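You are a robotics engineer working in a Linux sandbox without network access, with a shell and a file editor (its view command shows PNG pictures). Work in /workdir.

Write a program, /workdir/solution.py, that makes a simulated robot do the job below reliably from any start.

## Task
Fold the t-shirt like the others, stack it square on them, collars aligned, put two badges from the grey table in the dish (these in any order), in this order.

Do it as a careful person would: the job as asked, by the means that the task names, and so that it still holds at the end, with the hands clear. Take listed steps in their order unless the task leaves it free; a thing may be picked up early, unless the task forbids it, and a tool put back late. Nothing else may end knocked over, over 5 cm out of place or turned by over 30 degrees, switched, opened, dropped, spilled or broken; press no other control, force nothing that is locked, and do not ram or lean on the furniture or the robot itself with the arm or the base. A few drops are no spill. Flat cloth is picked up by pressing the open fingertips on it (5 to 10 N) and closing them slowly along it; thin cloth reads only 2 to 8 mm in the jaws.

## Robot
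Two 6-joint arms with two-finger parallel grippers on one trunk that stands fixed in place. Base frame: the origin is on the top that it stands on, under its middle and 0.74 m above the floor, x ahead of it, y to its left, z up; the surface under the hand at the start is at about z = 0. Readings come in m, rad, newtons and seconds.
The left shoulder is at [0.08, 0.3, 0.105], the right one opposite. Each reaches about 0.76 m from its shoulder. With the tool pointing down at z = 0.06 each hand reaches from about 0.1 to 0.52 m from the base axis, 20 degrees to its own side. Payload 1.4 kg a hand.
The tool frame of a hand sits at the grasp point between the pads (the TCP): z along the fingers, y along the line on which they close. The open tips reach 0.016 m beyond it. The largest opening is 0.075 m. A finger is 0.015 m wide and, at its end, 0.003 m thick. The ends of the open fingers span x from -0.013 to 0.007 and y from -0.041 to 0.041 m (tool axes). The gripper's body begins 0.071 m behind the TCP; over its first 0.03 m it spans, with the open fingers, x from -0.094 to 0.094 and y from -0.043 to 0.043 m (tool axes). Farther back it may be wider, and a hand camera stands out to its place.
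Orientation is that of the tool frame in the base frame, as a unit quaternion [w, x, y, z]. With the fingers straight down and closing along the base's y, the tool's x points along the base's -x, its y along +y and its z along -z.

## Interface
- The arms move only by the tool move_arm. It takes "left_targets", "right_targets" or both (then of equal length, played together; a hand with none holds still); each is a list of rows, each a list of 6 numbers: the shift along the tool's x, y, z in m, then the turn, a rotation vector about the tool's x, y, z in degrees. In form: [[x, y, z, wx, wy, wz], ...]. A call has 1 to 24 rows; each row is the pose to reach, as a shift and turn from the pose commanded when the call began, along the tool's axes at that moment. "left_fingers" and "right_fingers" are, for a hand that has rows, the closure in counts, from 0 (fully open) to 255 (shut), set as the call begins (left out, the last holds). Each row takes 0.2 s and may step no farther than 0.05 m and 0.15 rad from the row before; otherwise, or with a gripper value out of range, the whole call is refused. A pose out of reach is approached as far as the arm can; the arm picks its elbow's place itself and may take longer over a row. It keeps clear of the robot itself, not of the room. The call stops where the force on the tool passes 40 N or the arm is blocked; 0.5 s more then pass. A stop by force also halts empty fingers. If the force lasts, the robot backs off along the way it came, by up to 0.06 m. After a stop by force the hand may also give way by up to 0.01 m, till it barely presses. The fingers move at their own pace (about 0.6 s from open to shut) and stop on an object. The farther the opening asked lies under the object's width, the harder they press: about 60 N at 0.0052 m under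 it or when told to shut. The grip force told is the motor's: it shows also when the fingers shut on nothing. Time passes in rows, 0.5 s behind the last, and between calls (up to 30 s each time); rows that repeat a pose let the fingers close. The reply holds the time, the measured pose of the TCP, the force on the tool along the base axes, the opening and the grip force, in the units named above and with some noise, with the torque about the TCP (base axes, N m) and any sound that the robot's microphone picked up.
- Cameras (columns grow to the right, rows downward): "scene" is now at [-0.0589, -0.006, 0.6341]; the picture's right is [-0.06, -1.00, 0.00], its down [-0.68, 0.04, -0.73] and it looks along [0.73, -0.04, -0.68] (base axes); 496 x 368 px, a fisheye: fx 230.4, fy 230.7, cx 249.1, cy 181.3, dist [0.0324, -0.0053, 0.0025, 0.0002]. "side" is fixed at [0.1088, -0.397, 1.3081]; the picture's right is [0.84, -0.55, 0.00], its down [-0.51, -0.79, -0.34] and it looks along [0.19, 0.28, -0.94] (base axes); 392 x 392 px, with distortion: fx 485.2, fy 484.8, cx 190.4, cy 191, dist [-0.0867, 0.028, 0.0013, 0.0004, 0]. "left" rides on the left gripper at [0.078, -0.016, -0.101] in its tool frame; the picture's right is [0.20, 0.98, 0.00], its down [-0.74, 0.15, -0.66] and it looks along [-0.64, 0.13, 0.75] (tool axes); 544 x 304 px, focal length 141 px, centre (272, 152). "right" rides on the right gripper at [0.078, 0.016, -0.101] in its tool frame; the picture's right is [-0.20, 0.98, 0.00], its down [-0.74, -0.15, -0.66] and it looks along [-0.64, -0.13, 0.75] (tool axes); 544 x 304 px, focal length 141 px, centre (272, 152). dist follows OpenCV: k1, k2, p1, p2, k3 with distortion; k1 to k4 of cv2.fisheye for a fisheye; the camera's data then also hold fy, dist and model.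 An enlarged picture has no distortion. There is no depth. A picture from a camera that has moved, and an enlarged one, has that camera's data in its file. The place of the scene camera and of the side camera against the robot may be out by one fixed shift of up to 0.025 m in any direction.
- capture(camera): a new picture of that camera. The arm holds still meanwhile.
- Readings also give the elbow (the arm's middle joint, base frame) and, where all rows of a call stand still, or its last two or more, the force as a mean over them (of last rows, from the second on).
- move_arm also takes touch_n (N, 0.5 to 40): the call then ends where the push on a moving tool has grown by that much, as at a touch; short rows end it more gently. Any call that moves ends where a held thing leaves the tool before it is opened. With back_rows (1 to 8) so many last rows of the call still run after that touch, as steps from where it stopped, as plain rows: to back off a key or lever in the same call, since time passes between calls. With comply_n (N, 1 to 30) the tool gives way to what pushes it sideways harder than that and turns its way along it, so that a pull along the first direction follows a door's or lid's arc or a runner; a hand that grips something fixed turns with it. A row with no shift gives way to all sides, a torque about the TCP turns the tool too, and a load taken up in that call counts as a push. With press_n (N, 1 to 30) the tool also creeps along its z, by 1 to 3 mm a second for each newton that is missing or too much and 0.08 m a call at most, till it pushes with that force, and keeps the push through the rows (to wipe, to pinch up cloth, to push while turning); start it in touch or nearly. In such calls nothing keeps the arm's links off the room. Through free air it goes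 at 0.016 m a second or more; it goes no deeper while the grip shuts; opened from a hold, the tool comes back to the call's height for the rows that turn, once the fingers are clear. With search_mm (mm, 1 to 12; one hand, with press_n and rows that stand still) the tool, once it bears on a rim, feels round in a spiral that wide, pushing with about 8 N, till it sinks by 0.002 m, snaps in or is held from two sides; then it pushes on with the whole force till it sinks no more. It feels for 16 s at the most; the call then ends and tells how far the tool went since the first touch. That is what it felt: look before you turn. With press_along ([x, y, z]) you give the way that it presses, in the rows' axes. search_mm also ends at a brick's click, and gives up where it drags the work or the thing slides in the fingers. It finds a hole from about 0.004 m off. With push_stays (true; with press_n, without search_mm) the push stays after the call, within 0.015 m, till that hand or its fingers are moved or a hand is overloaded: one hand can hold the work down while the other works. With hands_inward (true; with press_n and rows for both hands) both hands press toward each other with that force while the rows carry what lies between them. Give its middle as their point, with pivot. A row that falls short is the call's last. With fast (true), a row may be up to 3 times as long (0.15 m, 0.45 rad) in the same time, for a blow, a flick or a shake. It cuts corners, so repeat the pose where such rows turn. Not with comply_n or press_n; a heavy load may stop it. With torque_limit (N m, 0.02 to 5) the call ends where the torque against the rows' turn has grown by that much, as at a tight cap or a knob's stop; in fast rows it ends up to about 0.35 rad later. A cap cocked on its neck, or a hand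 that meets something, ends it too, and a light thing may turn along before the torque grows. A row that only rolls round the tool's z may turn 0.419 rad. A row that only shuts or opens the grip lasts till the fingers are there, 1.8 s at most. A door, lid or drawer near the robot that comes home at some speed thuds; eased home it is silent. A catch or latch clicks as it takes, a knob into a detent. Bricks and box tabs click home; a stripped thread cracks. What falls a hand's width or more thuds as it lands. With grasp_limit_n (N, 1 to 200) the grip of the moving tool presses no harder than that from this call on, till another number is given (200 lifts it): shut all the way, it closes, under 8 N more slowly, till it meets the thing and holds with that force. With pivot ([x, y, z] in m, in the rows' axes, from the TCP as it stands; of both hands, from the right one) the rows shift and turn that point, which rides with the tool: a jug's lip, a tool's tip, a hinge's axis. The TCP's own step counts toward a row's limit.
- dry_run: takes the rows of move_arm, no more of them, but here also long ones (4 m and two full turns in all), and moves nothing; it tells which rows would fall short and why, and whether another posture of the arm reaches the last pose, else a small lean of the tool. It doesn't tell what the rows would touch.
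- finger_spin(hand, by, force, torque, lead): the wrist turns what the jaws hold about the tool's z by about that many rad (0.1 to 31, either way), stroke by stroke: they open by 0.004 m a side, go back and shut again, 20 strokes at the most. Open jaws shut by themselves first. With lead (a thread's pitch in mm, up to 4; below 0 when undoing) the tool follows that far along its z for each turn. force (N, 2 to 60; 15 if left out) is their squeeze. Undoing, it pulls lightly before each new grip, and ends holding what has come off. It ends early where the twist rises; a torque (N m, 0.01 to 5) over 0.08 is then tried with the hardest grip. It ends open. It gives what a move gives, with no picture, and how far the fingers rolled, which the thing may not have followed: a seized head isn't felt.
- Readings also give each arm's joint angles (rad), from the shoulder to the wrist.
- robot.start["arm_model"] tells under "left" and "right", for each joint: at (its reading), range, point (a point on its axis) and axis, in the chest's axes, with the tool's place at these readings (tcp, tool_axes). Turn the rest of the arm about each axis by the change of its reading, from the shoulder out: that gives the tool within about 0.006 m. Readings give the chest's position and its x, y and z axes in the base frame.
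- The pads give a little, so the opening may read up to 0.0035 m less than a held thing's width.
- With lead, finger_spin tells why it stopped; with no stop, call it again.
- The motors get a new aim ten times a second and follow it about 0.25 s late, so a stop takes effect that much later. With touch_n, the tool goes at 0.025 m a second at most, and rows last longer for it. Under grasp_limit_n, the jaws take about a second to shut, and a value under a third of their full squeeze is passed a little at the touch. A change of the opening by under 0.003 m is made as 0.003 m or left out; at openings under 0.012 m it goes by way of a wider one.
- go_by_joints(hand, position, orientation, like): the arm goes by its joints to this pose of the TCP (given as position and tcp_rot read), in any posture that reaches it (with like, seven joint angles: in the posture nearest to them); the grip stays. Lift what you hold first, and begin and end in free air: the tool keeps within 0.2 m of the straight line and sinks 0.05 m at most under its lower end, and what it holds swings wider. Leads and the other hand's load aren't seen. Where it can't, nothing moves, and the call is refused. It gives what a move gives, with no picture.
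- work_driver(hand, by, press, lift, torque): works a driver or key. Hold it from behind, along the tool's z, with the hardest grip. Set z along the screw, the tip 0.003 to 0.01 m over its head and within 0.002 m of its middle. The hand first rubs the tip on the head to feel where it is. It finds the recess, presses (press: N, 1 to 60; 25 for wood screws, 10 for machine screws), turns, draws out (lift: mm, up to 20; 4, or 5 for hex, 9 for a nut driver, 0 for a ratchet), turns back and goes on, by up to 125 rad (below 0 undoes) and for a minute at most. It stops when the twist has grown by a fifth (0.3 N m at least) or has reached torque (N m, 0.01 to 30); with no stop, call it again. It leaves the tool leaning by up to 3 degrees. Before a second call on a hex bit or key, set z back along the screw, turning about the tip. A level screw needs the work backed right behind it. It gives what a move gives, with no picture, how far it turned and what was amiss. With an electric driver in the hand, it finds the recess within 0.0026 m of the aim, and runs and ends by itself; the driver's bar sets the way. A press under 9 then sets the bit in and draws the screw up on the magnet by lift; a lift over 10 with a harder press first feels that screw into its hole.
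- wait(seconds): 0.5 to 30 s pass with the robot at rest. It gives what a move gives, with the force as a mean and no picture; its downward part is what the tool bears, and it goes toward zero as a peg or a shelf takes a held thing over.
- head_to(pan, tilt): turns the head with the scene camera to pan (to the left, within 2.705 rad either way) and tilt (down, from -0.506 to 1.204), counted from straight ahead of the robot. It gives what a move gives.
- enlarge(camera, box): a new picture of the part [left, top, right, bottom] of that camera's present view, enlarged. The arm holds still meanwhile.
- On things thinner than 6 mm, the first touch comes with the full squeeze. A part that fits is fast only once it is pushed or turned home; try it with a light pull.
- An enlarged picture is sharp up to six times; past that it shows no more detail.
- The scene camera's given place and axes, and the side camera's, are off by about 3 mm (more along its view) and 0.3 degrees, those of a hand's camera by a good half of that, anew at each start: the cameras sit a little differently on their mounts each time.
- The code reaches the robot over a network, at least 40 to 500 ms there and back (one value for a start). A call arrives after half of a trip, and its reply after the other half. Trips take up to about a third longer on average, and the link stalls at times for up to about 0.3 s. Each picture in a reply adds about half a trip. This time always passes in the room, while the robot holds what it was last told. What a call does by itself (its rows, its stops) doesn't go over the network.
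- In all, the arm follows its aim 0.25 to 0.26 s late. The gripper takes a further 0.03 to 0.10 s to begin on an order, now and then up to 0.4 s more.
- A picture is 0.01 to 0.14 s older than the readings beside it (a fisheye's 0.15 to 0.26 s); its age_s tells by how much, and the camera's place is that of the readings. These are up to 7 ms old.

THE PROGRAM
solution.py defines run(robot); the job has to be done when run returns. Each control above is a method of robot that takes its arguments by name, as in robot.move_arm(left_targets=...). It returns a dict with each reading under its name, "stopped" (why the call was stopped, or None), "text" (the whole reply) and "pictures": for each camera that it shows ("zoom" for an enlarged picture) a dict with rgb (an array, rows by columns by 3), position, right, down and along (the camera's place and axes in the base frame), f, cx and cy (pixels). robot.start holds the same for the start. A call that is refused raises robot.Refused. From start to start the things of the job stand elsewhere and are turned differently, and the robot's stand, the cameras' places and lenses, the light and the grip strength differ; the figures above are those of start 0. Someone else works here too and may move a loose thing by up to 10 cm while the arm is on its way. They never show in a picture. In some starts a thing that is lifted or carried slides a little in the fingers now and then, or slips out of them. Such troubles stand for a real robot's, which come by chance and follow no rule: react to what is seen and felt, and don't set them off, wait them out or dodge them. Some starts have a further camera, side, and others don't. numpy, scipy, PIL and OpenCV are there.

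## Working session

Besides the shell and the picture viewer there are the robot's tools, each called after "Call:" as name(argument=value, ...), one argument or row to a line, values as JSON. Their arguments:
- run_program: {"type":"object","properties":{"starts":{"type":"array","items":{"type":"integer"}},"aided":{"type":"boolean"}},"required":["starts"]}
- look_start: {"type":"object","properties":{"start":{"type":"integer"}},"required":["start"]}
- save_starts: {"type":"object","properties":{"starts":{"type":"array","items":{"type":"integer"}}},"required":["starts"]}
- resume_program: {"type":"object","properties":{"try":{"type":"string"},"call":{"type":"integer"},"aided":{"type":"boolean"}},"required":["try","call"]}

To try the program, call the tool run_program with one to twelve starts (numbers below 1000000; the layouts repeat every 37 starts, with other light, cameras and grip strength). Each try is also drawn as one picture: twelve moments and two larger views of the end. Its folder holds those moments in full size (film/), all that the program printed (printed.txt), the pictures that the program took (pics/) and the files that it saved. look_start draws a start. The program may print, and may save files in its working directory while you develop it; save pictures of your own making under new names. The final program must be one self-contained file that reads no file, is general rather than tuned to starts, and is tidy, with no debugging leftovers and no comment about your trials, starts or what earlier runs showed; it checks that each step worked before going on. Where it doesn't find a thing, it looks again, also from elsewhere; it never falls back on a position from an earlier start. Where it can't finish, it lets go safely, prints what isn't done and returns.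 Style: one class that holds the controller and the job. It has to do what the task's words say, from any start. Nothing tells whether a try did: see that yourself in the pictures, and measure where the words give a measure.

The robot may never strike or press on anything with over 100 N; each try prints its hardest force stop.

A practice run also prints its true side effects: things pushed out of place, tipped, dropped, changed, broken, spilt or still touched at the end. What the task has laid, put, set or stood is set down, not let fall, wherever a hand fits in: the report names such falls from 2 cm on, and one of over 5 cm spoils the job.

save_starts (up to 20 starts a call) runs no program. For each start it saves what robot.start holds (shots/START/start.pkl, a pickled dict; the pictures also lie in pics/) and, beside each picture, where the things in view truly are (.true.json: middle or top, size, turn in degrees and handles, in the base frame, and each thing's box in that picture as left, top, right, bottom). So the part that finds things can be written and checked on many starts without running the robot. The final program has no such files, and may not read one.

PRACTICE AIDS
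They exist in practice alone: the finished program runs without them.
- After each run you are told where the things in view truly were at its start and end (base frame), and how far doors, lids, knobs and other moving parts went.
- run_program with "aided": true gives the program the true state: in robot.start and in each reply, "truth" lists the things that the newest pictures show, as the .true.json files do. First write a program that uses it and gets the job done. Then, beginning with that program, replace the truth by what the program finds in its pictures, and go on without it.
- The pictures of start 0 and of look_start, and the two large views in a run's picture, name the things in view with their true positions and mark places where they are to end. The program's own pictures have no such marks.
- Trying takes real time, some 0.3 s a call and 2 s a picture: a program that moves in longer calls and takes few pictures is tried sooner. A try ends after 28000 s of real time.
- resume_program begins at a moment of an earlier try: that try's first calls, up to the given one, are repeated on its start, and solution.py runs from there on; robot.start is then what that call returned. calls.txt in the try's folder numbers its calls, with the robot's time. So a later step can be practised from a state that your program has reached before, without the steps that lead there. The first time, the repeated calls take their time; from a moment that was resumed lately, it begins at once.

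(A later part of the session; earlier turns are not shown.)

View /workdir/v/a.jpg

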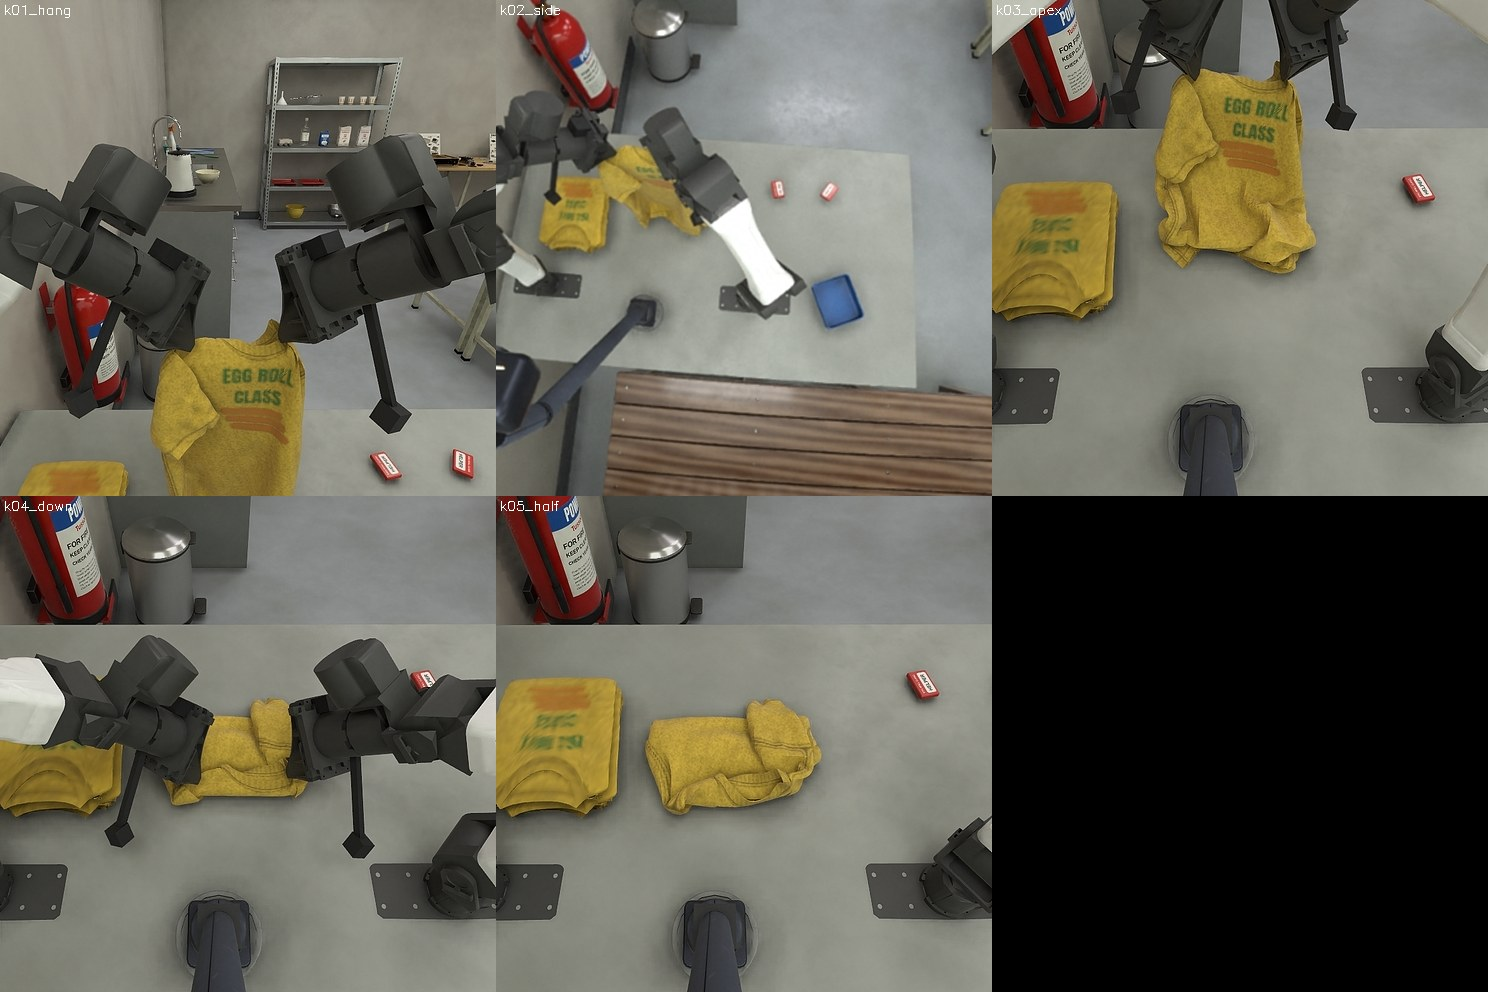

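```bash
cd /workdir; ls; ls dev runs; wc -l dev/*.py; cat dev/core.py
```

```text
dev
pics
runs
shots
solution.py
start0
v
dev:
cal.py
core.py
e1.py
e10.py
e11.py
e12.py
e13.py
e14.py
e2.py
e3.py
e4.py
e5.py
e6.py
e7.py
e8.py
e9.py
edges.py
geo.py
heap.py
m.py
mont.py
mont2.py
o.py
reach.py
summ.py
summ2.py
t_ik.py
x11.py
x9.py

runs:
002_start1
004_start12
005_start12
007_start110
007_start147
007_start36
007_start73
008_start12
008_start20
008_start33
008_start34
008_start6
008_start9
009_start34
010_start34
011_start34
012_start34
013_start34
014_start34
015_start34
016_start34
017_start34
018_start34
019_start34
   22 dev/cal.py
  217 dev/core.py
   31 dev/e1.py
   27 dev/e10.py
   36 dev/e11.py
   21 dev/e12.py
   20 dev/e13.py
   15 dev/e14.py
   67 dev/e2.py
   74 dev/e3.py
   16 dev/e4.py
   25 dev/e5.py
   31 dev/e6.py
   14 dev/e7.py
   24 dev/e8.py
   65 dev/e9.py
   11 dev/edges.py
   22 dev/geo.py
    9 dev/heap.py
   12 dev/m.py
   10 dev/mont.py
   14 dev/mont2.py
   21 dev/o.py
   11 dev/reach.py
   12 dev/summ.py
   10 dev/summ2.py
    8 dev/t_ik.py
   15 dev/x11.py
   55 dev/x9.py
  915 total
import time, pickle
import numpy as np, cv2
from scipy.spatial.transform import Rotation as Rot
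DOWN=np.diag([-1.0,1.0,-1.0])
HANDS=('left','right')
OTHER={'left':'right','right':'left'}
SIDE={'left':1.0,'right':-1.0}
QLO=np.array([-2.5,-1.536,0.035,-1.536,0.035,-2.059]);QHI=np.array([2.5,2.059,3.054,1.536,3.107,2.059])
def wrap(a): return (a+np.pi)%(2*np.pi)-np.pi
def unit(v):
    v=np.asarray(v,float);return v/max(np.linalg.norm(v),1e-9)
def project(p,P):
    P=np.asarray(P,float)
    d=P-np.asarray(p['position'])
    x=d@np.asarray(p['right']);y=d@np.asarray(p['down']);z=d@np.asarray(p['along'])
    f=p['f'];fy=p.get('fy',f);m=p.get('model')
    if m=='fisheye':
        r=np.hypot(x,y);th=np.arctan2(r,z);k=p['dist'];t2=th*th
        td=th*(1+t2*(k[0]+t2*(k[1]+t2*(k[2]+t2*k[3]))))
        s=td/np.maximum(r,1e-9);u=x*s;v=y*s
    else:
        z=np.where(z>1e-3,z,1e-3)
        u=x/z;v=y/z
        if m=='radial':
            k1,k2,p1,p2,k3=p['dist'];r2=u*u+v*v;g=1+r2*(k1+r2*(k2+r2*k3))
            u,v=u*g+2*p1*u*v+p2*(r2+2*u*u),v*g+p1*(r2+2*v*v)+2*p2*u*v
    return np.stack([u*f+p['cx'],v*fy+p['cy']],-1)
def ortho(p,x0,x1,y0,y1,res,z=0.0):
    xs=np.arange(x1,x0,-res);ys=np.arange(y1,y0,-res)
    X,Y=np.meshgrid(xs,ys,indexing='ij')
    uv=project(p,np.stack([X,Y,np.full_like(X,z)],-1)).astype(np.float32)
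    return cv2.remap(p['rgb'],uv[...,0]-0.5,uv[...,1]-0.5,cv2.INTER_CUBIC)
class Core:
    def __init__(self,robot):
        self.robot=robot
        self.state=dict(robot.start)
        if 'left_position' not in self.state: self.take(robot.wait(seconds=0.5))
        self.t0=time.time();self.views={};self.n=0
    def take(self,r):
        self.state.update({k:v for k,v in r.items() if k!='pictures'})
        return r
    def log(self,*a):
        with open('log.txt','a') as f: print('[%6.1f|%5.0f]'%(self.state['time_s'],time.time()-self.t0),*a,file=f)
    def pos(self,h): return np.array(self.state[h+'_position'])
    def rot(self,h):
        w,x,y,z=self.state[h+'_tcp_rot']; return Rot.from_quat([x,y,z,w]).as_matrix()
    def gap(self,h): return self.state[h+'_finger_gap']
    def info(self,h):
        s=self.state
        return '%s p%s f%s gap%.4f g%s'%(h[0],s[h+'_position'],s[h+'_force'],s[h+'_finger_gap'],s[h+'_gripper_force'])
    def base(self,h): return np.array([0.06,0.3*SIDE[h],0.0])
    def azim(self,h,p):
        d=np.asarray(p)[:2]-self.base(h)[:2];return np.arctan2(d[1],d[0])
    def ik(self,h,p,R):
        w=np.asarray(p,float)-R@np.array([0.044,0,0.1665])-self.base(h)
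        az=np.arctan2(w[...,1],w[...,0]);zero=np.zeros_like(az)
        u=np.stack([np.cos(az),np.sin(az),zero],-1);n=np.stack([-np.sin(az),np.cos(az),zero],-1)
        z=R[...,2];zr=(z*u).sum(-1);zn=(z*n).sum(-1)
        pitch=np.arctan2(zr,-z[...,2])
        r=np.hypot(w[...,0],w[...,1])-0.02-0.0738*np.sin(pitch);v=w[...,2]-0.105+0.0738*np.cos(pitch)
        a,b=0.264,0.2523
        c=(r*r+v*v-a*a-b*b)/(2*a*b);bend=np.arccos(np.clip(c,-1,1))
        q2=np.arctan2(r,v)-np.arctan2(b*np.sin(bend),a+b*np.cos(bend))
        q4=bend+0.2403
        q5=np.pi-pitch-q2-q4
        a6=u*np.cos(pitch)[...,None]+np.array([0,0,1.0])*np.sin(pitch)[...,None]
        roll=np.arctan2((R[...,1]*a6).sum(-1),-(R[...,0]*a6).sum(-1))
        q=np.stack([az,q2,q4,q5,np.pi/2+np.arcsin(np.clip(zn,-1,1)),roll],-1)
        room=np.minimum(np.minimum(q-QLO,QHI-q).min(-1),np.where(c<1,bend-0.3,-c))
        return q,np.minimum(room,(np.hypot(w[...,0],w[...,1])-0.05)*5)
    def orient(self,h,p,yaw,tilt=0.0):
        ax=np.array([np.sin(yaw),-np.cos(yaw),0])
        return Rot.from_rotvec(np.multiply.outer(tilt,ax)).as_matrix()@Rot.from_rotvec([0,0,yaw]).as_matrix()@DOWN
    def lean(self,h,p,yaw,want=0.0):
        ts=np.arange(-0.6,2.4,0.02)
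        room=self.ik(h,p,self.orient(h,p,yaw,ts))[1]
        ok=room>0.06
        if not ok.any(): return ts[np.argmax(room)],False
        return ts[ok][np.argmin(np.abs(ts[ok]-want))],True
    def angles(self,h):
        R=self.rot(h);az=self.azim(h,self.pos(h))
        yaw=np.arctan2(-R[0,1],R[1,1])
        return az+wrap(yaw-az),np.arctan2(R[0,2]*np.cos(yaw)+R[1,2]*np.sin(yaw),-R[2,2])
    def travel(self,paths,speed=0.2,fingers=None,hold=0,**kw):
        """paths: hand -> list of (point, yaw or None, tilt); equal lengths."""
        fast=kw.get('fast',False)
        step=speed*0.2;turn=0.4 if fast else 0.14
        rows={h:[] for h in paths};cur={}
        for h in paths:
            yaw,tilt=self.angles(h);cur[h]=(self.pos(h),yaw,tilt)
        last={h:(self.pos(h),self.rot(h)) for h in paths}
        fix={h:Rot.from_matrix(self.rot(h)@self.orient(h,*cur[h]).T).as_rotvec() for h in paths}
        for k in range(len(next(iter(paths.values())))):
            goal={};n=1
            for h in paths:
                p,yaw,tilt=paths[h][k];p=np.array(p,float)
                az0,az=self.azim(h,cur[h][0]),self.azim(h,p)
                yaw=cur[h][1]+az-az0 if yaw is None else az+wrap(yaw-az)
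                goal[h]=(p,yaw,tilt)
                n=max(n,np.linalg.norm(p-cur[h][0])/step,abs(yaw-cur[h][1])/turn*1.1)
            n=int(np.ceil(n))
            for i in range(1,n+1):
                s=i/n;pose={};m=1
                for h in paths:
                    p,yaw,tilt=[a+(b-a)*s for a,b in zip(cur[h],goal[h])]
                    tilt,ok=self.lean(h,p,yaw,tilt)
                    if not ok: self.log('UNREACHABLE',h,p.round(3),round(yaw,2))
                    R=self.orient(h,p,yaw,tilt)
                    if k==0: R=Rot.from_rotvec(fix[h]*(1-s)).as_matrix()@R
                    rv=Rot.from_matrix(last[h][1].T@R).as_rotvec()
                    pose[h]=(p,R,rv);m=max(m,int(np.ceil(np.linalg.norm(rv)/turn)))
                for h in paths:
                    p,R,rv=pose[h];p0,R0=last[h]
                    rows[h]+=[(p0+(p-p0)*j/m,R0@Rot.from_rotvec(rv*j/m).as_matrix()) for j in range(1,m+1)]
                    last[h]=(p,R)
            cur=goal
        for h in paths: rows[h]+=[rows[h][-1]]*hold
        return self.play(rows,fingers,**kw)
    def play(self,rows,fingers=None,**kw):
        base={h:(self.pos(h),self.rot(h)) for h in rows}
        N=len(next(iter(rows.values())))
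        for s in range(0,N,24):
            a=dict(kw)
            for h in rows:
                p0,R0=base[h]
                a[h+'_targets']=[[float(v) for v in np.r_[R0.T@(p-p0),np.degrees(Rot.from_matrix(R0.T@R).as_rotvec())]] for p,R in rows[h][s:s+24]]
                base[h]=rows[h][s:s+24][-1]
                if fingers and h in fingers: a[h+'_fingers']=int(fingers[h])
            r=self.take(self.robot.move_arm(**a))
            if r['stopped']:
                if 'touch_n' not in kw: self.log('stopped:',r['stopped'])
                break
        return r
    def still(self,hands,n,fingers=None,**kw):
        a=dict(kw)
        for h in hands:
            a[h+'_targets']=[[0.0]*6]*n
            if fingers is not None: a[h+'_fingers']=int(fingers)
        return self.take(self.robot.move_arm(**a))
    def go(self,h,p,yaw=None,tilt=0.0,fingers=None,**kw):
        return self.travel({h:[(p,yaw,tilt)]},fingers=None if fingers is None else {h:fingers},**kw)
    def cap(self,cam): return self.take(self.robot.capture(camera=cam))['pictures'][cam]
    def zoom(self,cam,box): return self.take(self.robot.enlarge(camera=cam,box=[int(b) for b in box]))['pictures']['zoom']
    def shirt(self):
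        for t in self.state.get('truth',[]):
            if t['name']=='yellow t-shirt': return t
    def tr(self):
        t=self.shirt();return 'own %s neck %s open %s'%(t['own_corners'],t['neck'],t['lies_open'])
    def extra(self,r):
        return [l for l in r['text'].split('\n') if not l.startswith(('left_','right_','chest','head','time_s','left joints','right joints'))]
    def fit_yaw(self,h,p,closing):
        """tool yaw that closes the jaws along the azimuth closing, nearest to the arm's plane"""
        az=self.azim(h,p)
        return az+(closing-np.pi/2-az+np.pi/2)%np.pi-np.pi/2
    def pinch(self,h,xy,yaw,opening=0.04,slow=False,top=0.035):
        f=int(255*(1-opening/0.075))
        self.travel({h:[([*xy,0.10],yaw,0),([*xy,top],yaw,0)]},fingers={h:f})
        r=self.go(h,[*xy,0.0],yaw,speed=0.025,touch_n=5);self.log('touch',self.info(h))
        if slow:
            self.still([h],3,press_n=7)
            self.still([h],3,fingers=255,press_n=7)
        else:
            p,R=self.pos(h),self.rot(h)
            self.play({h:[(p-[0,0,0.004],R)]})
            self.log('pressed',self.info(h))
            self.still([h],3,fingers=255)
        self.log('pinched',self.info(h))

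    def head(self,tilt,pan=0.0):
        now=self.state['head pan, tilt']
        if abs(now[1]-tilt)>0.03 or abs(now[0]-pan)>0.03: self.take(self.robot.head_to(pan=pan,tilt=tilt))
        if (pan,tilt) not in self.views: self.views[pan,tilt]=self.cap('scene')
        return self.views[pan,tilt]
    def view(self,pts,tilt,pan=0.0):
        uv=project(self.head(tilt,pan),pts)
        lo=np.clip(uv.min(0),0,[495,367]);hi=np.clip(uv.max(0),1,[496,368])
        return self.zoom('scene',[*lo,*hi])
    def keep(self,tag,pic):
        self.n+=1
        cv2.imwrite('k%02d_%s.png'%(self.n,tag),pic['rgb'][:,:,::-1])
        pickle.dump((dict(pic),dict(self.state)),open('k%02d_%s.pkl'%(self.n,tag),'wb'))
        self.log(tag,self.tr() if self.shirt() else '')
        return pic
    def look_air(self,tag,yc=0.0):
        return self.keep(tag,self.view([[0.4,yc+y,z] for y in(-0.25,0.25) for z in (0.03,0.72)],0.5))
    def look_table(self,tag,yc=0.0):
        return self.keep(tag,self.view([[x,yc+y,0] for y in(-0.33,0.33) for x in (0.08,0.62)],1.0))
    def own(self): return np.array(self.shirt()['own_corners'])
    def held(self,*hs):
        for h in hs:
            if self.gap(h)<0.0003: raise StopIteration('empty '+h)
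    def pinch2(self,pts,opening=0.035,force=6,z0=0.09,mode='press',table=0.0):
        """pts: hand -> (xy, closing azimuth)"""
        f=int(255*(1-opening/0.075));hs=list(pts)
        yaw={h:self.fit_yaw(h,pts[h][0],pts[h][1]) for h in hs}
        self.travel({h:[([*pts[h][0],table+z0],yaw[h],0)] for h in hs},fingers={h:f for h in hs},speed=0.24)
        self.travel({h:[([*pts[h][0],table+0.026],yaw[h],0)] for h in hs},speed=0.15)
        self.still(hs,5,press_n=force);self.log('pressed',*[self.info(h) for h in hs])
        if mode=='press': self.still(hs,2,fingers=255,press_n=force)
        else: self.still(hs,2,fingers=255)
        self.log('pinched',*[self.info(h) for h in hs])
    def pair(self,pts,yc,width,yaw=None,dx=None,**kw):
        return self.travel({h:[([x+(dx or {}).get(h,0),yc+SIDE[h]*width/2,z],self.azim(h,[0.4,yc+SIDE[h]*width/2]) if yaw is None else yaw[h],0) for x,z in pts] for h in HANDS},**kw)
    def polar(self,h,r,az,z): return self.base(h)+[r*np.cos(az),r*np.sin(az),z]
    def rest(self,h):
        az=0.15 if h=='left' else -1.1
        return (self.polar(h,0.28,az,0.2),az,0.3)
    def arc(self,h,a,b,n=4):
        (ra,aa),(rb,ab)=[(np.linalg.norm((p-self.base(h))[:2]),self.azim(h,p)) for p in (a,b)]
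        return [self.polar(h,max(ra+(rb-ra)*s,0.24),aa+(ab-aa)*s,a[2]+(b[2]-a[2])*s) for s in np.arange(1,n)/n]
    def away(self,opening=0.03,hands=HANDS):
        self.still(hands,1,fingers=int(255*(1-opening/0.075)))
        paths={}
        for h in hands:
            up=np.r_[self.pos(h)[:2],0.13];r=self.rest(h)
            paths[h]=[(up,None,0)]+[(p,self.azim(h,p),0.2) for p in self.arc(h,up,r[0],3)]+[r]
        self.travel(paths,speed=0.24)
```

```bash
cd /workdir; cat dev/x9.py dev/x11.py dev/e10.py dev/m.py dev/o.py
```

```text
def rz(a): return Rot.from_rotvec([0,0,a]).as_matrix()
def about(axis,a): return Rot.from_rotvec(unit(axis)*a).as_matrix()
class X(Core):
    def fix(self,h,p,R):
        az=self.azim(h,p);ts=np.arange(-0.8,2.0,0.02)
        Rs=Rot.from_rotvec(np.outer(ts,[np.sin(az),-np.cos(az),0])).as_matrix()@R
        room=self.ik(h,p,Rs)[1];ok=room>0.06
        if not ok.any():
            self.log('UNREACHABLE',h,np.round(p,3));return Rs[np.argmax(room)]
        return Rs[ok][np.argmin(np.abs(ts[ok]))]
    def move(self,paths,speed=0.2,fingers=None,hold=0,**kw):
        turn=0.28 if kw.get('fast') else 0.14
        rows={h:[] for h in paths};cur={h:(self.pos(h),self.rot(h)) for h in paths};last=dict(cur)
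        for k in range(len(next(iter(paths.values())))):
            goal={h:(np.array(paths[h][k][0],float),self.fix(h,*paths[h][k])) for h in paths}
            rv={h:Rot.from_matrix(goal[h][1]@cur[h][1].T).as_rotvec() for h in paths}
            n=int(np.ceil(max(max(np.linalg.norm(goal[h][0]-cur[h][0])/(speed*0.2),np.linalg.norm(rv[h])/turn*1.05,0.01) for h in paths)))
            for i in range(1,n+1):
                pose={};m=1
                for h in paths:
                    p=cur[h][0]+(goal[h][0]-cur[h][0])*i/n
                    R=self.fix(h,p,Rot.from_rotvec(rv[h]*i/n).as_matrix()@cur[h][1])
                    d=Rot.from_matrix(R@last[h][1].T).as_rotvec();pose[h]=(p,R,d);m=max(m,int(np.ceil(np.linalg.norm(d)/(turn*1.05))))
                for h in paths:
                    p,R,d=pose[h];p0,R0=last[h]
                    rows[h]+=[(p0+(p-p0)*j/m,Rot.from_rotvec(d*j/m).as_matrix()@R0) for j in range(1,m+1)]
                    last[h]=(p,R)
            cur=goal
        for h in paths: rows[h]+=[rows[h][-1]]*hold
        r=self.play(rows,fingers,**kw)
        for h in paths:
            e=np.linalg.norm(self.pos(h)-rows[h][-1][0])
            if e>0.015: self.log('SHORT',h,round(e,3),self.extra(r)[:2])
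        return r
    def level(self,h,p,closing):
        yaw=self.fit_yaw(h,p,closing);t,ok=self.lean(h,np.array(p),yaw,0.0)
        return self.orient(h,p,yaw,t)
    def nip(self,h,xy,closing,opening=0.035,top=0.0):
        p=np.array([*xy,top+0.024]);R=self.level(h,p,closing)
        self.move({h:[(p+[0,0,0.07],R)]},fingers={h:255*(1-opening/0.075)},speed=0.3,fast=True)
        self.move({h:[(p,R)]},speed=0.15)
        self.still([h],5,press_n=6);self.still([h],2,fingers=255);self.log('nip',self.info(h));self.held(h)
        return R
    def turn_over(self,h,to,R,height,lean=0.7,end=0.03):
        a=self.pos(h);b=np.array([*to,end]);d=unit(np.r_[(b-a)[:2],0]);ax=np.cross([0,0,1],d)
        path=[]
        for s in np.linspace(0,1,7)[1:]:
            p=a+(b-a)*(1-np.cos(np.pi*s))/2+[0,0,height*np.sin(np.pi*s)]
            path.append((p,about(ax,lean*s)@R))
        self.move({h:path},speed=0.15)
        self.still([h],1,fingers=int(255*(1-0.025/0.075)))
        R=self.rot(h);self.move({h:[(self.pos(h)-R[:,2]*0.04,R),(self.pos(h)-R[:,2]*0.04+[0,0,0.07],R)]})
    def park(self,h):
        az=0.15 if h=='left' else -0.9;p=self.polar(h,0.28,az,0.18)
        self.move({h:[(q,self.orient(h,q,self.azim(h,q),0.2)) for q in self.arc(h,self.pos(h),p,2)+[p]]},speed=0.35,fast=True)
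def dry(c,poses):
    a={}
    for h,ps in poses.items():
        p0,R0=c.pos(h),c.rot(h)
        a[h+'_targets']=[[float(v) for v in np.r_[R0.T@(np.array(p)-p0),np.degrees(Rot.from_matrix(R0.T@R).as_rotvec())]] for p,R in ps]
    r=c.robot.dry_run(**a);t=r['text']
    import re
    if 'fall short' not in t: return 'ok'
    return ('O' if 'other arm' in t else 'B' if 'body' in t else 'R')+'%.0f'%(1000*max(float(x) for x in re.findall(r'short by ([\d.]+) m',t)))
def two(c,x,yc,W,z,tilt,dyaw=0):
    out={}
    for h in HANDS:
        p=np.array([x,yc+SIDE[h]*W/2,z]);az=c.azim(h,p)
        out[h]=(p,c.fix(h,p,about([np.sin(az),-np.cos(az),0],tilt)@c.orient(h,p,az+dyaw*SIDE[h],0)))
    return out
def outline(c,tag):
    p=dict(c.look_table(tag,-0.08));p['position']=np.array(p['position'])-[0.012,0.004,0]
    im=ortho(p,0.08,0.56,-0.36,0.128,0.002,0.006).astype(float)
    m=((im[...,0]+im[...,1])/2>1.6*im[...,2]+10)&(im[...,1]>0.55*im[...,0])
    m=cv2.morphologyEx(m.astype(np.uint8),cv2.MORPH_OPEN,np.ones((3,3)))
    n,lab,st,_=cv2.connectedComponentsWithStats(m);i,j=np.nonzero(lab==1+np.argmax(st[1:,4]))
    return np.c_[0.56-0.002*i,0.128-0.002*j]
def job(c):
    yc=-0.079;Y=np.pi/2
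    for k in range(5):
        P=outline(c,'o');v=P[:,1]-yc;i=np.argmax(np.abs(v));ex=abs(v[i])-0.095;s=np.sign(v[i])
        c.log('sticks out',P[i],ex)
        if ex<0.012: break
        h='left' if s>0 else 'right'
        near=P[s*v>abs(v[i])-0.02];near=near[np.abs(near[:,0]-P[i,0])<0.05]
        q=np.array([near[:,0].mean(),P[i,1]-s*0.017])
        R=c.nip(h,q,Y,0.045);d=max(2*(ex-0.017),0.06)
        c.turn_over(h,q-[0,s*d],R,d*0.4,lean=0.4);c.park(h)
    x0=np.percentile(P[:,0],0.5);x1=np.percentile(P[:,0],99.5);c.log(x0,x1)
    h='left'
    R=c.nip(h,(x0+0.018,yc),0,0.04)
    fold=x1-0.225;c.turn_over(h,(2*fold-x0-0.018,yc),R,0.11,lean=0.0,end=0.04);c.park(h)
    P=outline(c,'half');x0=np.percentile(P[:,0],0.5);x1=np.percentile(P[:,0],99.5);c.log(x0,x1)
def run(robot):
    c=X(robot)
    try: job(c)
    except StopIteration as e: c.log('gave up',e)
#!/usr/bin/env python3
import sys,glob,cv2,numpy as np,os
# usage: m.py out cols height files...
out,cols,H=sys.argv[1],int(sys.argv[2]),int(sys.argv[3])
fs=sys.argv[4:]
ims=[]
for f in fs:
    im=cv2.imread(f);s=H/im.shape[0];im=cv2.resize(im,None,fx=s,fy=s,interpolation=cv2.INTER_AREA if s<1 else cv2.INTER_CUBIC)
    cv2.putText(im,os.path.basename(f)[:-4],(3,14),0,0.45,(255,255,255),1);ims.append(im)
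rows=[np.hstack(ims[i:i+cols]) for i in range(0,len(ims),cols)]
W=max(r.shape[1] for r in rows)
cv2.imwrite('/workdir/v/'+out+'.jpg',np.vstack([np.pad(r,((0,0),(0,W-r.shape[1]),(0,0))) for r in rows]),[1,88])
#!/usr/bin/env python3
# ortho view of kept pictures with a 5 cm grid: o.py out x0 x1 y0 y1 files
import sys,pickle,cv2,numpy as np,os
sys.path.insert(0,'/workdir/dev')
from core import project,ortho
out=sys.argv[1];x0,x1,y0,y1=map(float,sys.argv[2:6]);res=0.001;ims=[]
for f in sys.argv[6:]:
    p,s=pickle.load(open(f,'rb'))
    im=np.ascontiguousarray(ortho(p,x0,x1,y0,y1,res,0.004)[:,:,::-1])
    px=lambda x,y:(int((y1-y)/res),int((x1-x)/res))
    for x in np.arange(np.ceil(x0/.05)*.05,x1,.05):
        for y in np.arange(np.ceil(y0/.05)*.05,y1,.05): cv2.circle(im,px(x,y),1,(255,0,0),-1)
        cv2.putText(im,'%.2f'%x,px(x,y1),0,0.35,(255,255,255))
    for y in np.arange(np.ceil(y0/.1)*.1,y1,.1): cv2.putText(im,'%.1f'%y,px(x0+.003,y),0,0.35,(255,255,255))
    for t in s.get('truth',[]):
        if t['name']=='yellow t-shirt':
            for q in t['own_corners']+[t['neck']]: cv2.circle(im,px(*q[:2]),3,(0,0,255),-1)
    cv2.putText(im,os.path.basename(f)[:-4],(40,12),0,0.45,(255,255,255));ims.append(im)
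n=3 if len(ims)>4 else len(ims)
rows=[np.hstack(ims[i:i+n]) for i in range(0,len(ims),n)];W=rows[0].shape[1]
cv2.imwrite('/workdir/v/'+out+'.jpg',np.vstack([np.pad(r,((0,0),(0,W-r.shape[1]),(0,0))) for r in rows]),[1,90])
```

```bash
cd /workdir; cat dev/e3.py dev/e12.py dev/e13.py dev/e14.py; ls runs/019_start34 runs/017_start34 start0/pics shots/0 shots/0/pics
```

```text
class X(Core):
    def own(self): return np.array(self.shirt()['own_corners'])
    def held(self,h):
        if self.gap(h)<0.0003: raise StopIteration('empty '+h)
    def air(self,h,P,up=0.025,deep=0.01):
        P=np.array(P)+[0,0,up];az=self.azim(h,P);u=np.array([np.cos(az),np.sin(az),0])
        if P[2]<0.10: raise StopIteration('too low')
        t=1.4 if P[2]>0.14 else 1.2
        self.go(h,P-0.10*u,az,t,fingers=0,speed=0.24)
        self.keep('pre_'+h,self.cap(h))
        self.go(h,P+deep*u,az,t,speed=0.15)
        self.still([h],3,fingers=255);self.log('air',self.info(h));self.held(h)
    def hang(self,h,z=0.68):
        p=self.pos(h);q=np.array([0.37,0.04*SIDE[h],z])
        self.travel({h:[(np.r_[p[:2],max(p[2],0.2)],None,0),(q,self.azim(h,q),0)]},speed=0.24,hold=2)
        self.log(self.info(h))
    def ready(self,h):
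        p=np.array([0.36,0.24*SIDE[h],0.2]);return (p,self.azim(h,p),1.0)
    def swap(self,h,z):
        """h has just taken the lower end; the other lets go"""
        o=OTHER[h];L=np.linalg.norm(self.pos(h)-self.pos(o))
        mid={k:np.array([0.42,SIDE[k]*L*0.4,0.45]) for k in HANDS}
        self.travel({k:[(mid[k],None,0)] for k in HANDS},speed=0.24)
        self.look_air('level')
        self.still([o],1,fingers=0)
        q=np.array([0.37,0.04*SIDE[h],z]);back=mid[o]+[-0.04,0.1*SIDE[o],0.0]
        self.travel({h:[(mid[h]+[0,0,0.08],None,0),(q,self.azim(h,q),0)],o:[(back,None,0),self.ready(o)]},speed=0.24,hold=3)
        self.log(self.info(h));self.held(h)
    def spread(self,width,z,x=0.45):
        self.travel({h:[([x,SIDE[h]*width/2,z],0.0,0)] for h in HANDS},speed=0.2,hold=1)
        self.log(self.info('left'),self.info('right'))
    def lay(self,width,z,x0,x1):
        self.travel({h:[([x0,SIDE[h]*width/2,z],0.0,0),([max(x0-z*0.8,x1+0.03),SIDE[h]*width/2,0.08],0.0,0),([x1,SIDE[h]*width/2,0.035],0.0,0)] for h in HANDS},speed=0.2)
    def lowest(self,h):
        o=self.own();k=int(np.argmin(o[:,2]));L=np.linalg.norm(o[k]-self.pos(h));self.log('lowest',k,round(L,3),'dists',np.linalg.norm(o-self.pos(h),axis=1).round(3))
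        return k,o[k],L
    def away(self):
        self.still(HANDS,2,fingers=120)
        self.travel({h:[(self.pos(h)+[0,0,0.1],None,0),([0.16,0.48*SIDE[h],0.2],0.8*SIDE[h],0)] for h in HANDS})
    def job(self,v):
        c=self
        c.travel({h:[([0.25,0.42*SIDE[h],0.2],0.0,0)] for h in HANDS},speed=0.24)
        c.look_table('start')
        cen=np.array(c.shirt()['centre'])
        h='left' if cen[1]>0.05 else 'right';o=OTHER[h]
        c.travel({h:[([*cen[:2],0.13],c.azim(h,cen),0),([*cen[:2],0.055],c.azim(h,cen),0)]},fingers={h:80})
        c.still([h],3,fingers=255);c.log(c.info(h));c.held(h)
        c.hang(h,0.55);c.look_air('hang1');k,P,L=c.lowest(h)
        c.air(o,P);c.swap(o,0.69);h,o=o,h
        c.look_air('hang2');k2,P,L=c.lowest(h)
        c.air(o,P);L=np.linalg.norm(c.pos(h)-c.pos(o))
        if v==0:
            c.spread(L,0.42);c.look_air('diag')
            c.spread(L,0.36,0.55)
            c.lay(L,0.36,0.55,0.18);c.look_table('laid');c.keep('side',c.cap('side'))
            c.away();c.look_table('free')
        else:
            if k2<2: c.swap(o,0.62);h,o=o,h;k=k2
            else:
                c.swap(h,0.62)
            c.look_air('hang3');c.lowest(h)
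            c.keep('side',c.cap('side'))
            P=c.own()[1-k]
            c.air(o,P,up=0.015,deep=0.015);L=np.linalg.norm(c.pos(h)-c.pos(o));c.log('L',L)
            c.spread(0.28,0.48);c.look_air('hem')
            c.spread(0.28,0.46,0.57)
            c.lay(0.28,0.46,0.57,0.13);c.look_table('laid')
            c.away();c.look_table('free');c.keep('side',c.cap('side'))
def run(robot):
    c=X(robot)
    v=int(round(abs(robot.start['head pan, tilt'][0])*1000))%2
    c.log('variant',v)
    try: c.job(v)
    except StopIteration as e: c.log('gave up',e)
def job(c):
    yc=-0.07
    p=np.array([0.33,-0.25,0.16]);c.move({'right':[(c.pos('right')+[0.04,0.02,0.04],c.rot('right')),(p,c.orient('right',p,0.2,0.2))]});c.park('right')
    c.look_table('s',0.05)
    h='left'
    R=c.nip(h,(0.352,yc),0,0.045,top=0.006)
    c.keep('L',c.cap(h))
    c.move({h:[(c.pos(h)+[-0.03,0,0.1],R),([0.30,yc,0.27],R)]},speed=0.15,hold=2)
    c.look_air('hang',0.0);c.keep('side',c.cap('side'))
    y=0.234
    R=c.level(h,[0.3,y,0.09],0)
    c.move({h:[([0.30,0.1,0.30],R),([0.27,y,0.30],R)]},speed=0.15)
    c.keep('side',c.cap('side'))
    c.move({h:[([0.24,y,0.22],R),([0.33,y,0.115],R),([0.375,y,0.09],R)]},speed=0.1)
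    c.still([h],1,fingers=150);c.move({h:[(c.pos(h)+[0.01,0,0.1],R)]})
    p=np.array([0.3,-0.02,0.2]);c.move({h:[(p,c.orient(h,p,-0.9,0.3))]})
    c.look_table('put',0.15);c.keep('side',c.cap('side'))
def run(robot):
    c=X(robot)
    try: job(c)
    except StopIteration as e: c.log('gave up',e)
def job(c):
    h='left'
    R=c.nip(h,(0.275,0.017),np.pi/2,0.05,top=0.004)
    c.keep('L',c.cap(h))
    x=0.272
    R2=c.level(h,[x,0.2,0.1],np.pi/2)
    c.move({h:[([x,0.06,0.09],R),([x,0.12,0.135],R2)]},speed=0.1)
    c.look_table('a',0.1)
    c.move({h:[([x,0.20,0.135],R2)]},speed=0.1)
    c.look_table('b',0.1)
    c.move({h:[([x,0.27,0.115],R2),([x,0.315,0.095],R2)]},speed=0.1)
    c.still([h],1,fingers=150);c.move({h:[(c.pos(h)+[0.0,0.01,0.08],R2)]})
    p=np.array([0.42,0.34,0.3]);c.move({h:[(p,c.orient(h,p,0.1,0.8))]})
    c.look_table('put',0.15)
    p=np.array([0.2,-0.05,0.2]);c.move({h:[(q,c.orient(h,q,c.azim(h,q),0.6)) for q in (np.array([0.42,0.1,0.25]),p)]},speed=0.3,fast=True)
    c.look_table('put',0.15);c.keep('side',c.cap('side'))
def run(robot):
    c=X(robot)
    try: job(c)
    except StopIteration as e: c.log('gave up',e)
def job(c):
    yc=-0.04;W=0.145
    def leg(pts,**kw):
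        ps=[two(c,x,yc,W,z,t,d) for x,z,t,d in pts];c.move({h:[p[h] for p in ps] for h in HANDS},speed=0.15,**kw)
    leg([(0.42,0.15,0.4,0),(0.33,0.30,0.7,0),(0.30,0.39,0.9,0)],hold=5);c.look_air('hang',yc);c.keep('side',c.cap('side'))
    leg([(0.27,0.335,0.8,0),(0.36,0.27,0.7,0),(0.44,0.205,0.6,0)]);c.look_table('apex',yc)
    leg([(0.34,0.16,0.6,0.2),(0.24,0.07,0.6,0.5),(0.205,0.035,0.6,0.5)]);c.look_table('down',yc)
    c.still(HANDS,1,fingers=170)
    c.move({h:[(c.pos(h)+[-0.03,0.01*SIDE[h],0.005],c.rot(h)),(c.pos(h)+[-0.02,0.02*SIDE[h],0.1],c.rot(h))] for h in HANDS})
    leg([(0.3,0.17,0.4,0.0)])
    c.park('left');c.park('right');c.look_table('half',yc)
def run(robot):
    c=X(robot)
    try: job(c)
    except StopIteration as e: c.log('gave up',e)
runs/017_start34:
calls.txt
film
film.png
k01_s.pkl
k01_s.png
k02_L.pkl
k02_L.png
k03_hang.pkl
k03_hang.png
k04_side.pkl
k04_side.png
k05_side.pkl
k05_side.png
k06_put.pkl
k06_put.png
k07_side.pkl
k07_side.png
log.txt
pics
printed.txt
solution.py

runs/019_start34:
calls.txt
film
film.png
k01_hang.pkl
k01_hang.png
k02_side.pkl
k02_side.png
k03_apex.pkl
k03_apex.png
k04_down.pkl
k04_down.png
k05_half.pkl
k05_half.png
log.txt
pics
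printed.txt
solution.py

shots/0:
pics
start.pkl

shots/0/pics:
000_left.json
000_left.png
000_left.true.json
000_right.json
000_right.png
000_right.true.json
000_scene.json
000_scene.png
000_scene.true.json
000_side.json
000_side.png
000_side.true.json

start0/pics:
000_left.json
000_left.png
000_right.json
000_right.png
000_scene.json
000_scene.png
000_side.json
000_side.png
```

View /workdir/start0/pics/000_scene.png

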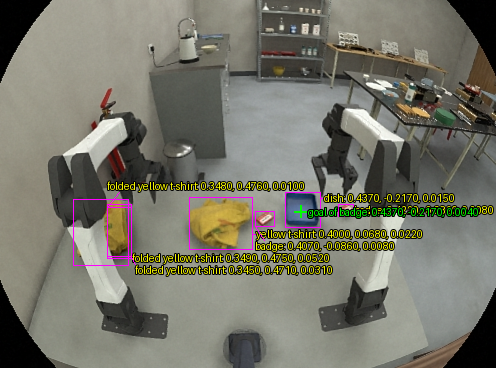

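```bash
cd /workdir; python3 dev/m.py a 4 380 runs/017_start34/k01_s.png runs/017_start34/k03_hang.png runs/017_start34/k06_put.png runs/017_start34/k07_side.png runs/019_start34/k01_hang.png runs/019_start34/k03_apex.png runs/019_start34/k05_half.png start0/pics/000_side.png; cat shots/0/pics/000_side.true.json | head -c 3500
```

```text
{"time_s": 0.0, "things": [{"name": "yellow t-shirt", "centre": [0.4, 0.068, 0.022], "corners": [[0.304, 0.012, 0.01], [0.481, -0.033, 0.005], [0.503, 0.11, 0.015], [0.374, 0.159, 0.016]], "top_z": 0.065, "own_corners": [[0.444, 0.102, 0.003], [0.397, 0.061, 0.002], [0.353, 0.12, 0.001], [0.47, -0.034, 0.002]], "lies_open": 0.22, "neck": [0.363, 0.023, 0.002], "box": [156, 127, 233, 196]}, {"name": "badge", "centre": [0.407, -0.086, 0.008], "size": [0.054, 0.034, 0.016], "yaw": -54.0, "tilt": 0, "foot_top_z": [0.0, 0.016], "box": [211, 195, 233, 212]}, {"name": "badge dish", "top": [0.437, -0.217, 0.004], "size": [0.124, 0.104], "yaw": -8.0}, {"name": "badge", "centre": [0.422, -0.382, 0.008], "size": [0.054, 0.034, 0.016], "yaw": -63.0, "tilt": 0, "foot_top_z": [0.0, 0.016], "box": [279, 279, 302, 300]}, {"name": "dish", "centre": [0.437, -0.217, 0.015], "size": [0.13, 0.11, 0.03], "yaw": -8.0, "tilt": 0, "foot_top_z": [0.0, 0.03], "box": [230, 208, 277, 249]}, {"name": "folded yellow t-shirt", "centre": [0.349, 0.475, 0.052], "size": [0.189, 0.229, 0.021], "yaw": 111.0, "tilt": 0, "foot_top_z": [0.042, 0.062], "box": [76, 42, 137, 100]}, {"name": "folded yellow t-shirt", "centre": [0.345, 0.471, 0.031], "size": [0.189, 0.229, 0.021], "yaw": 112.0, "tilt": 0, "foot_top_z": [0.018, 0.043], "box": [78, 69, 134, 104]}, {"name": "folded yellow t-shirt", "centre": [0.348, 0.476, 0.01], "size": [0.189, 0.229, 0.021], "yaw": 109.0, "tilt": 0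, "foot_top_z": [-0.002, 0.022], "box": [77, 73, 134, 106]}]}
```

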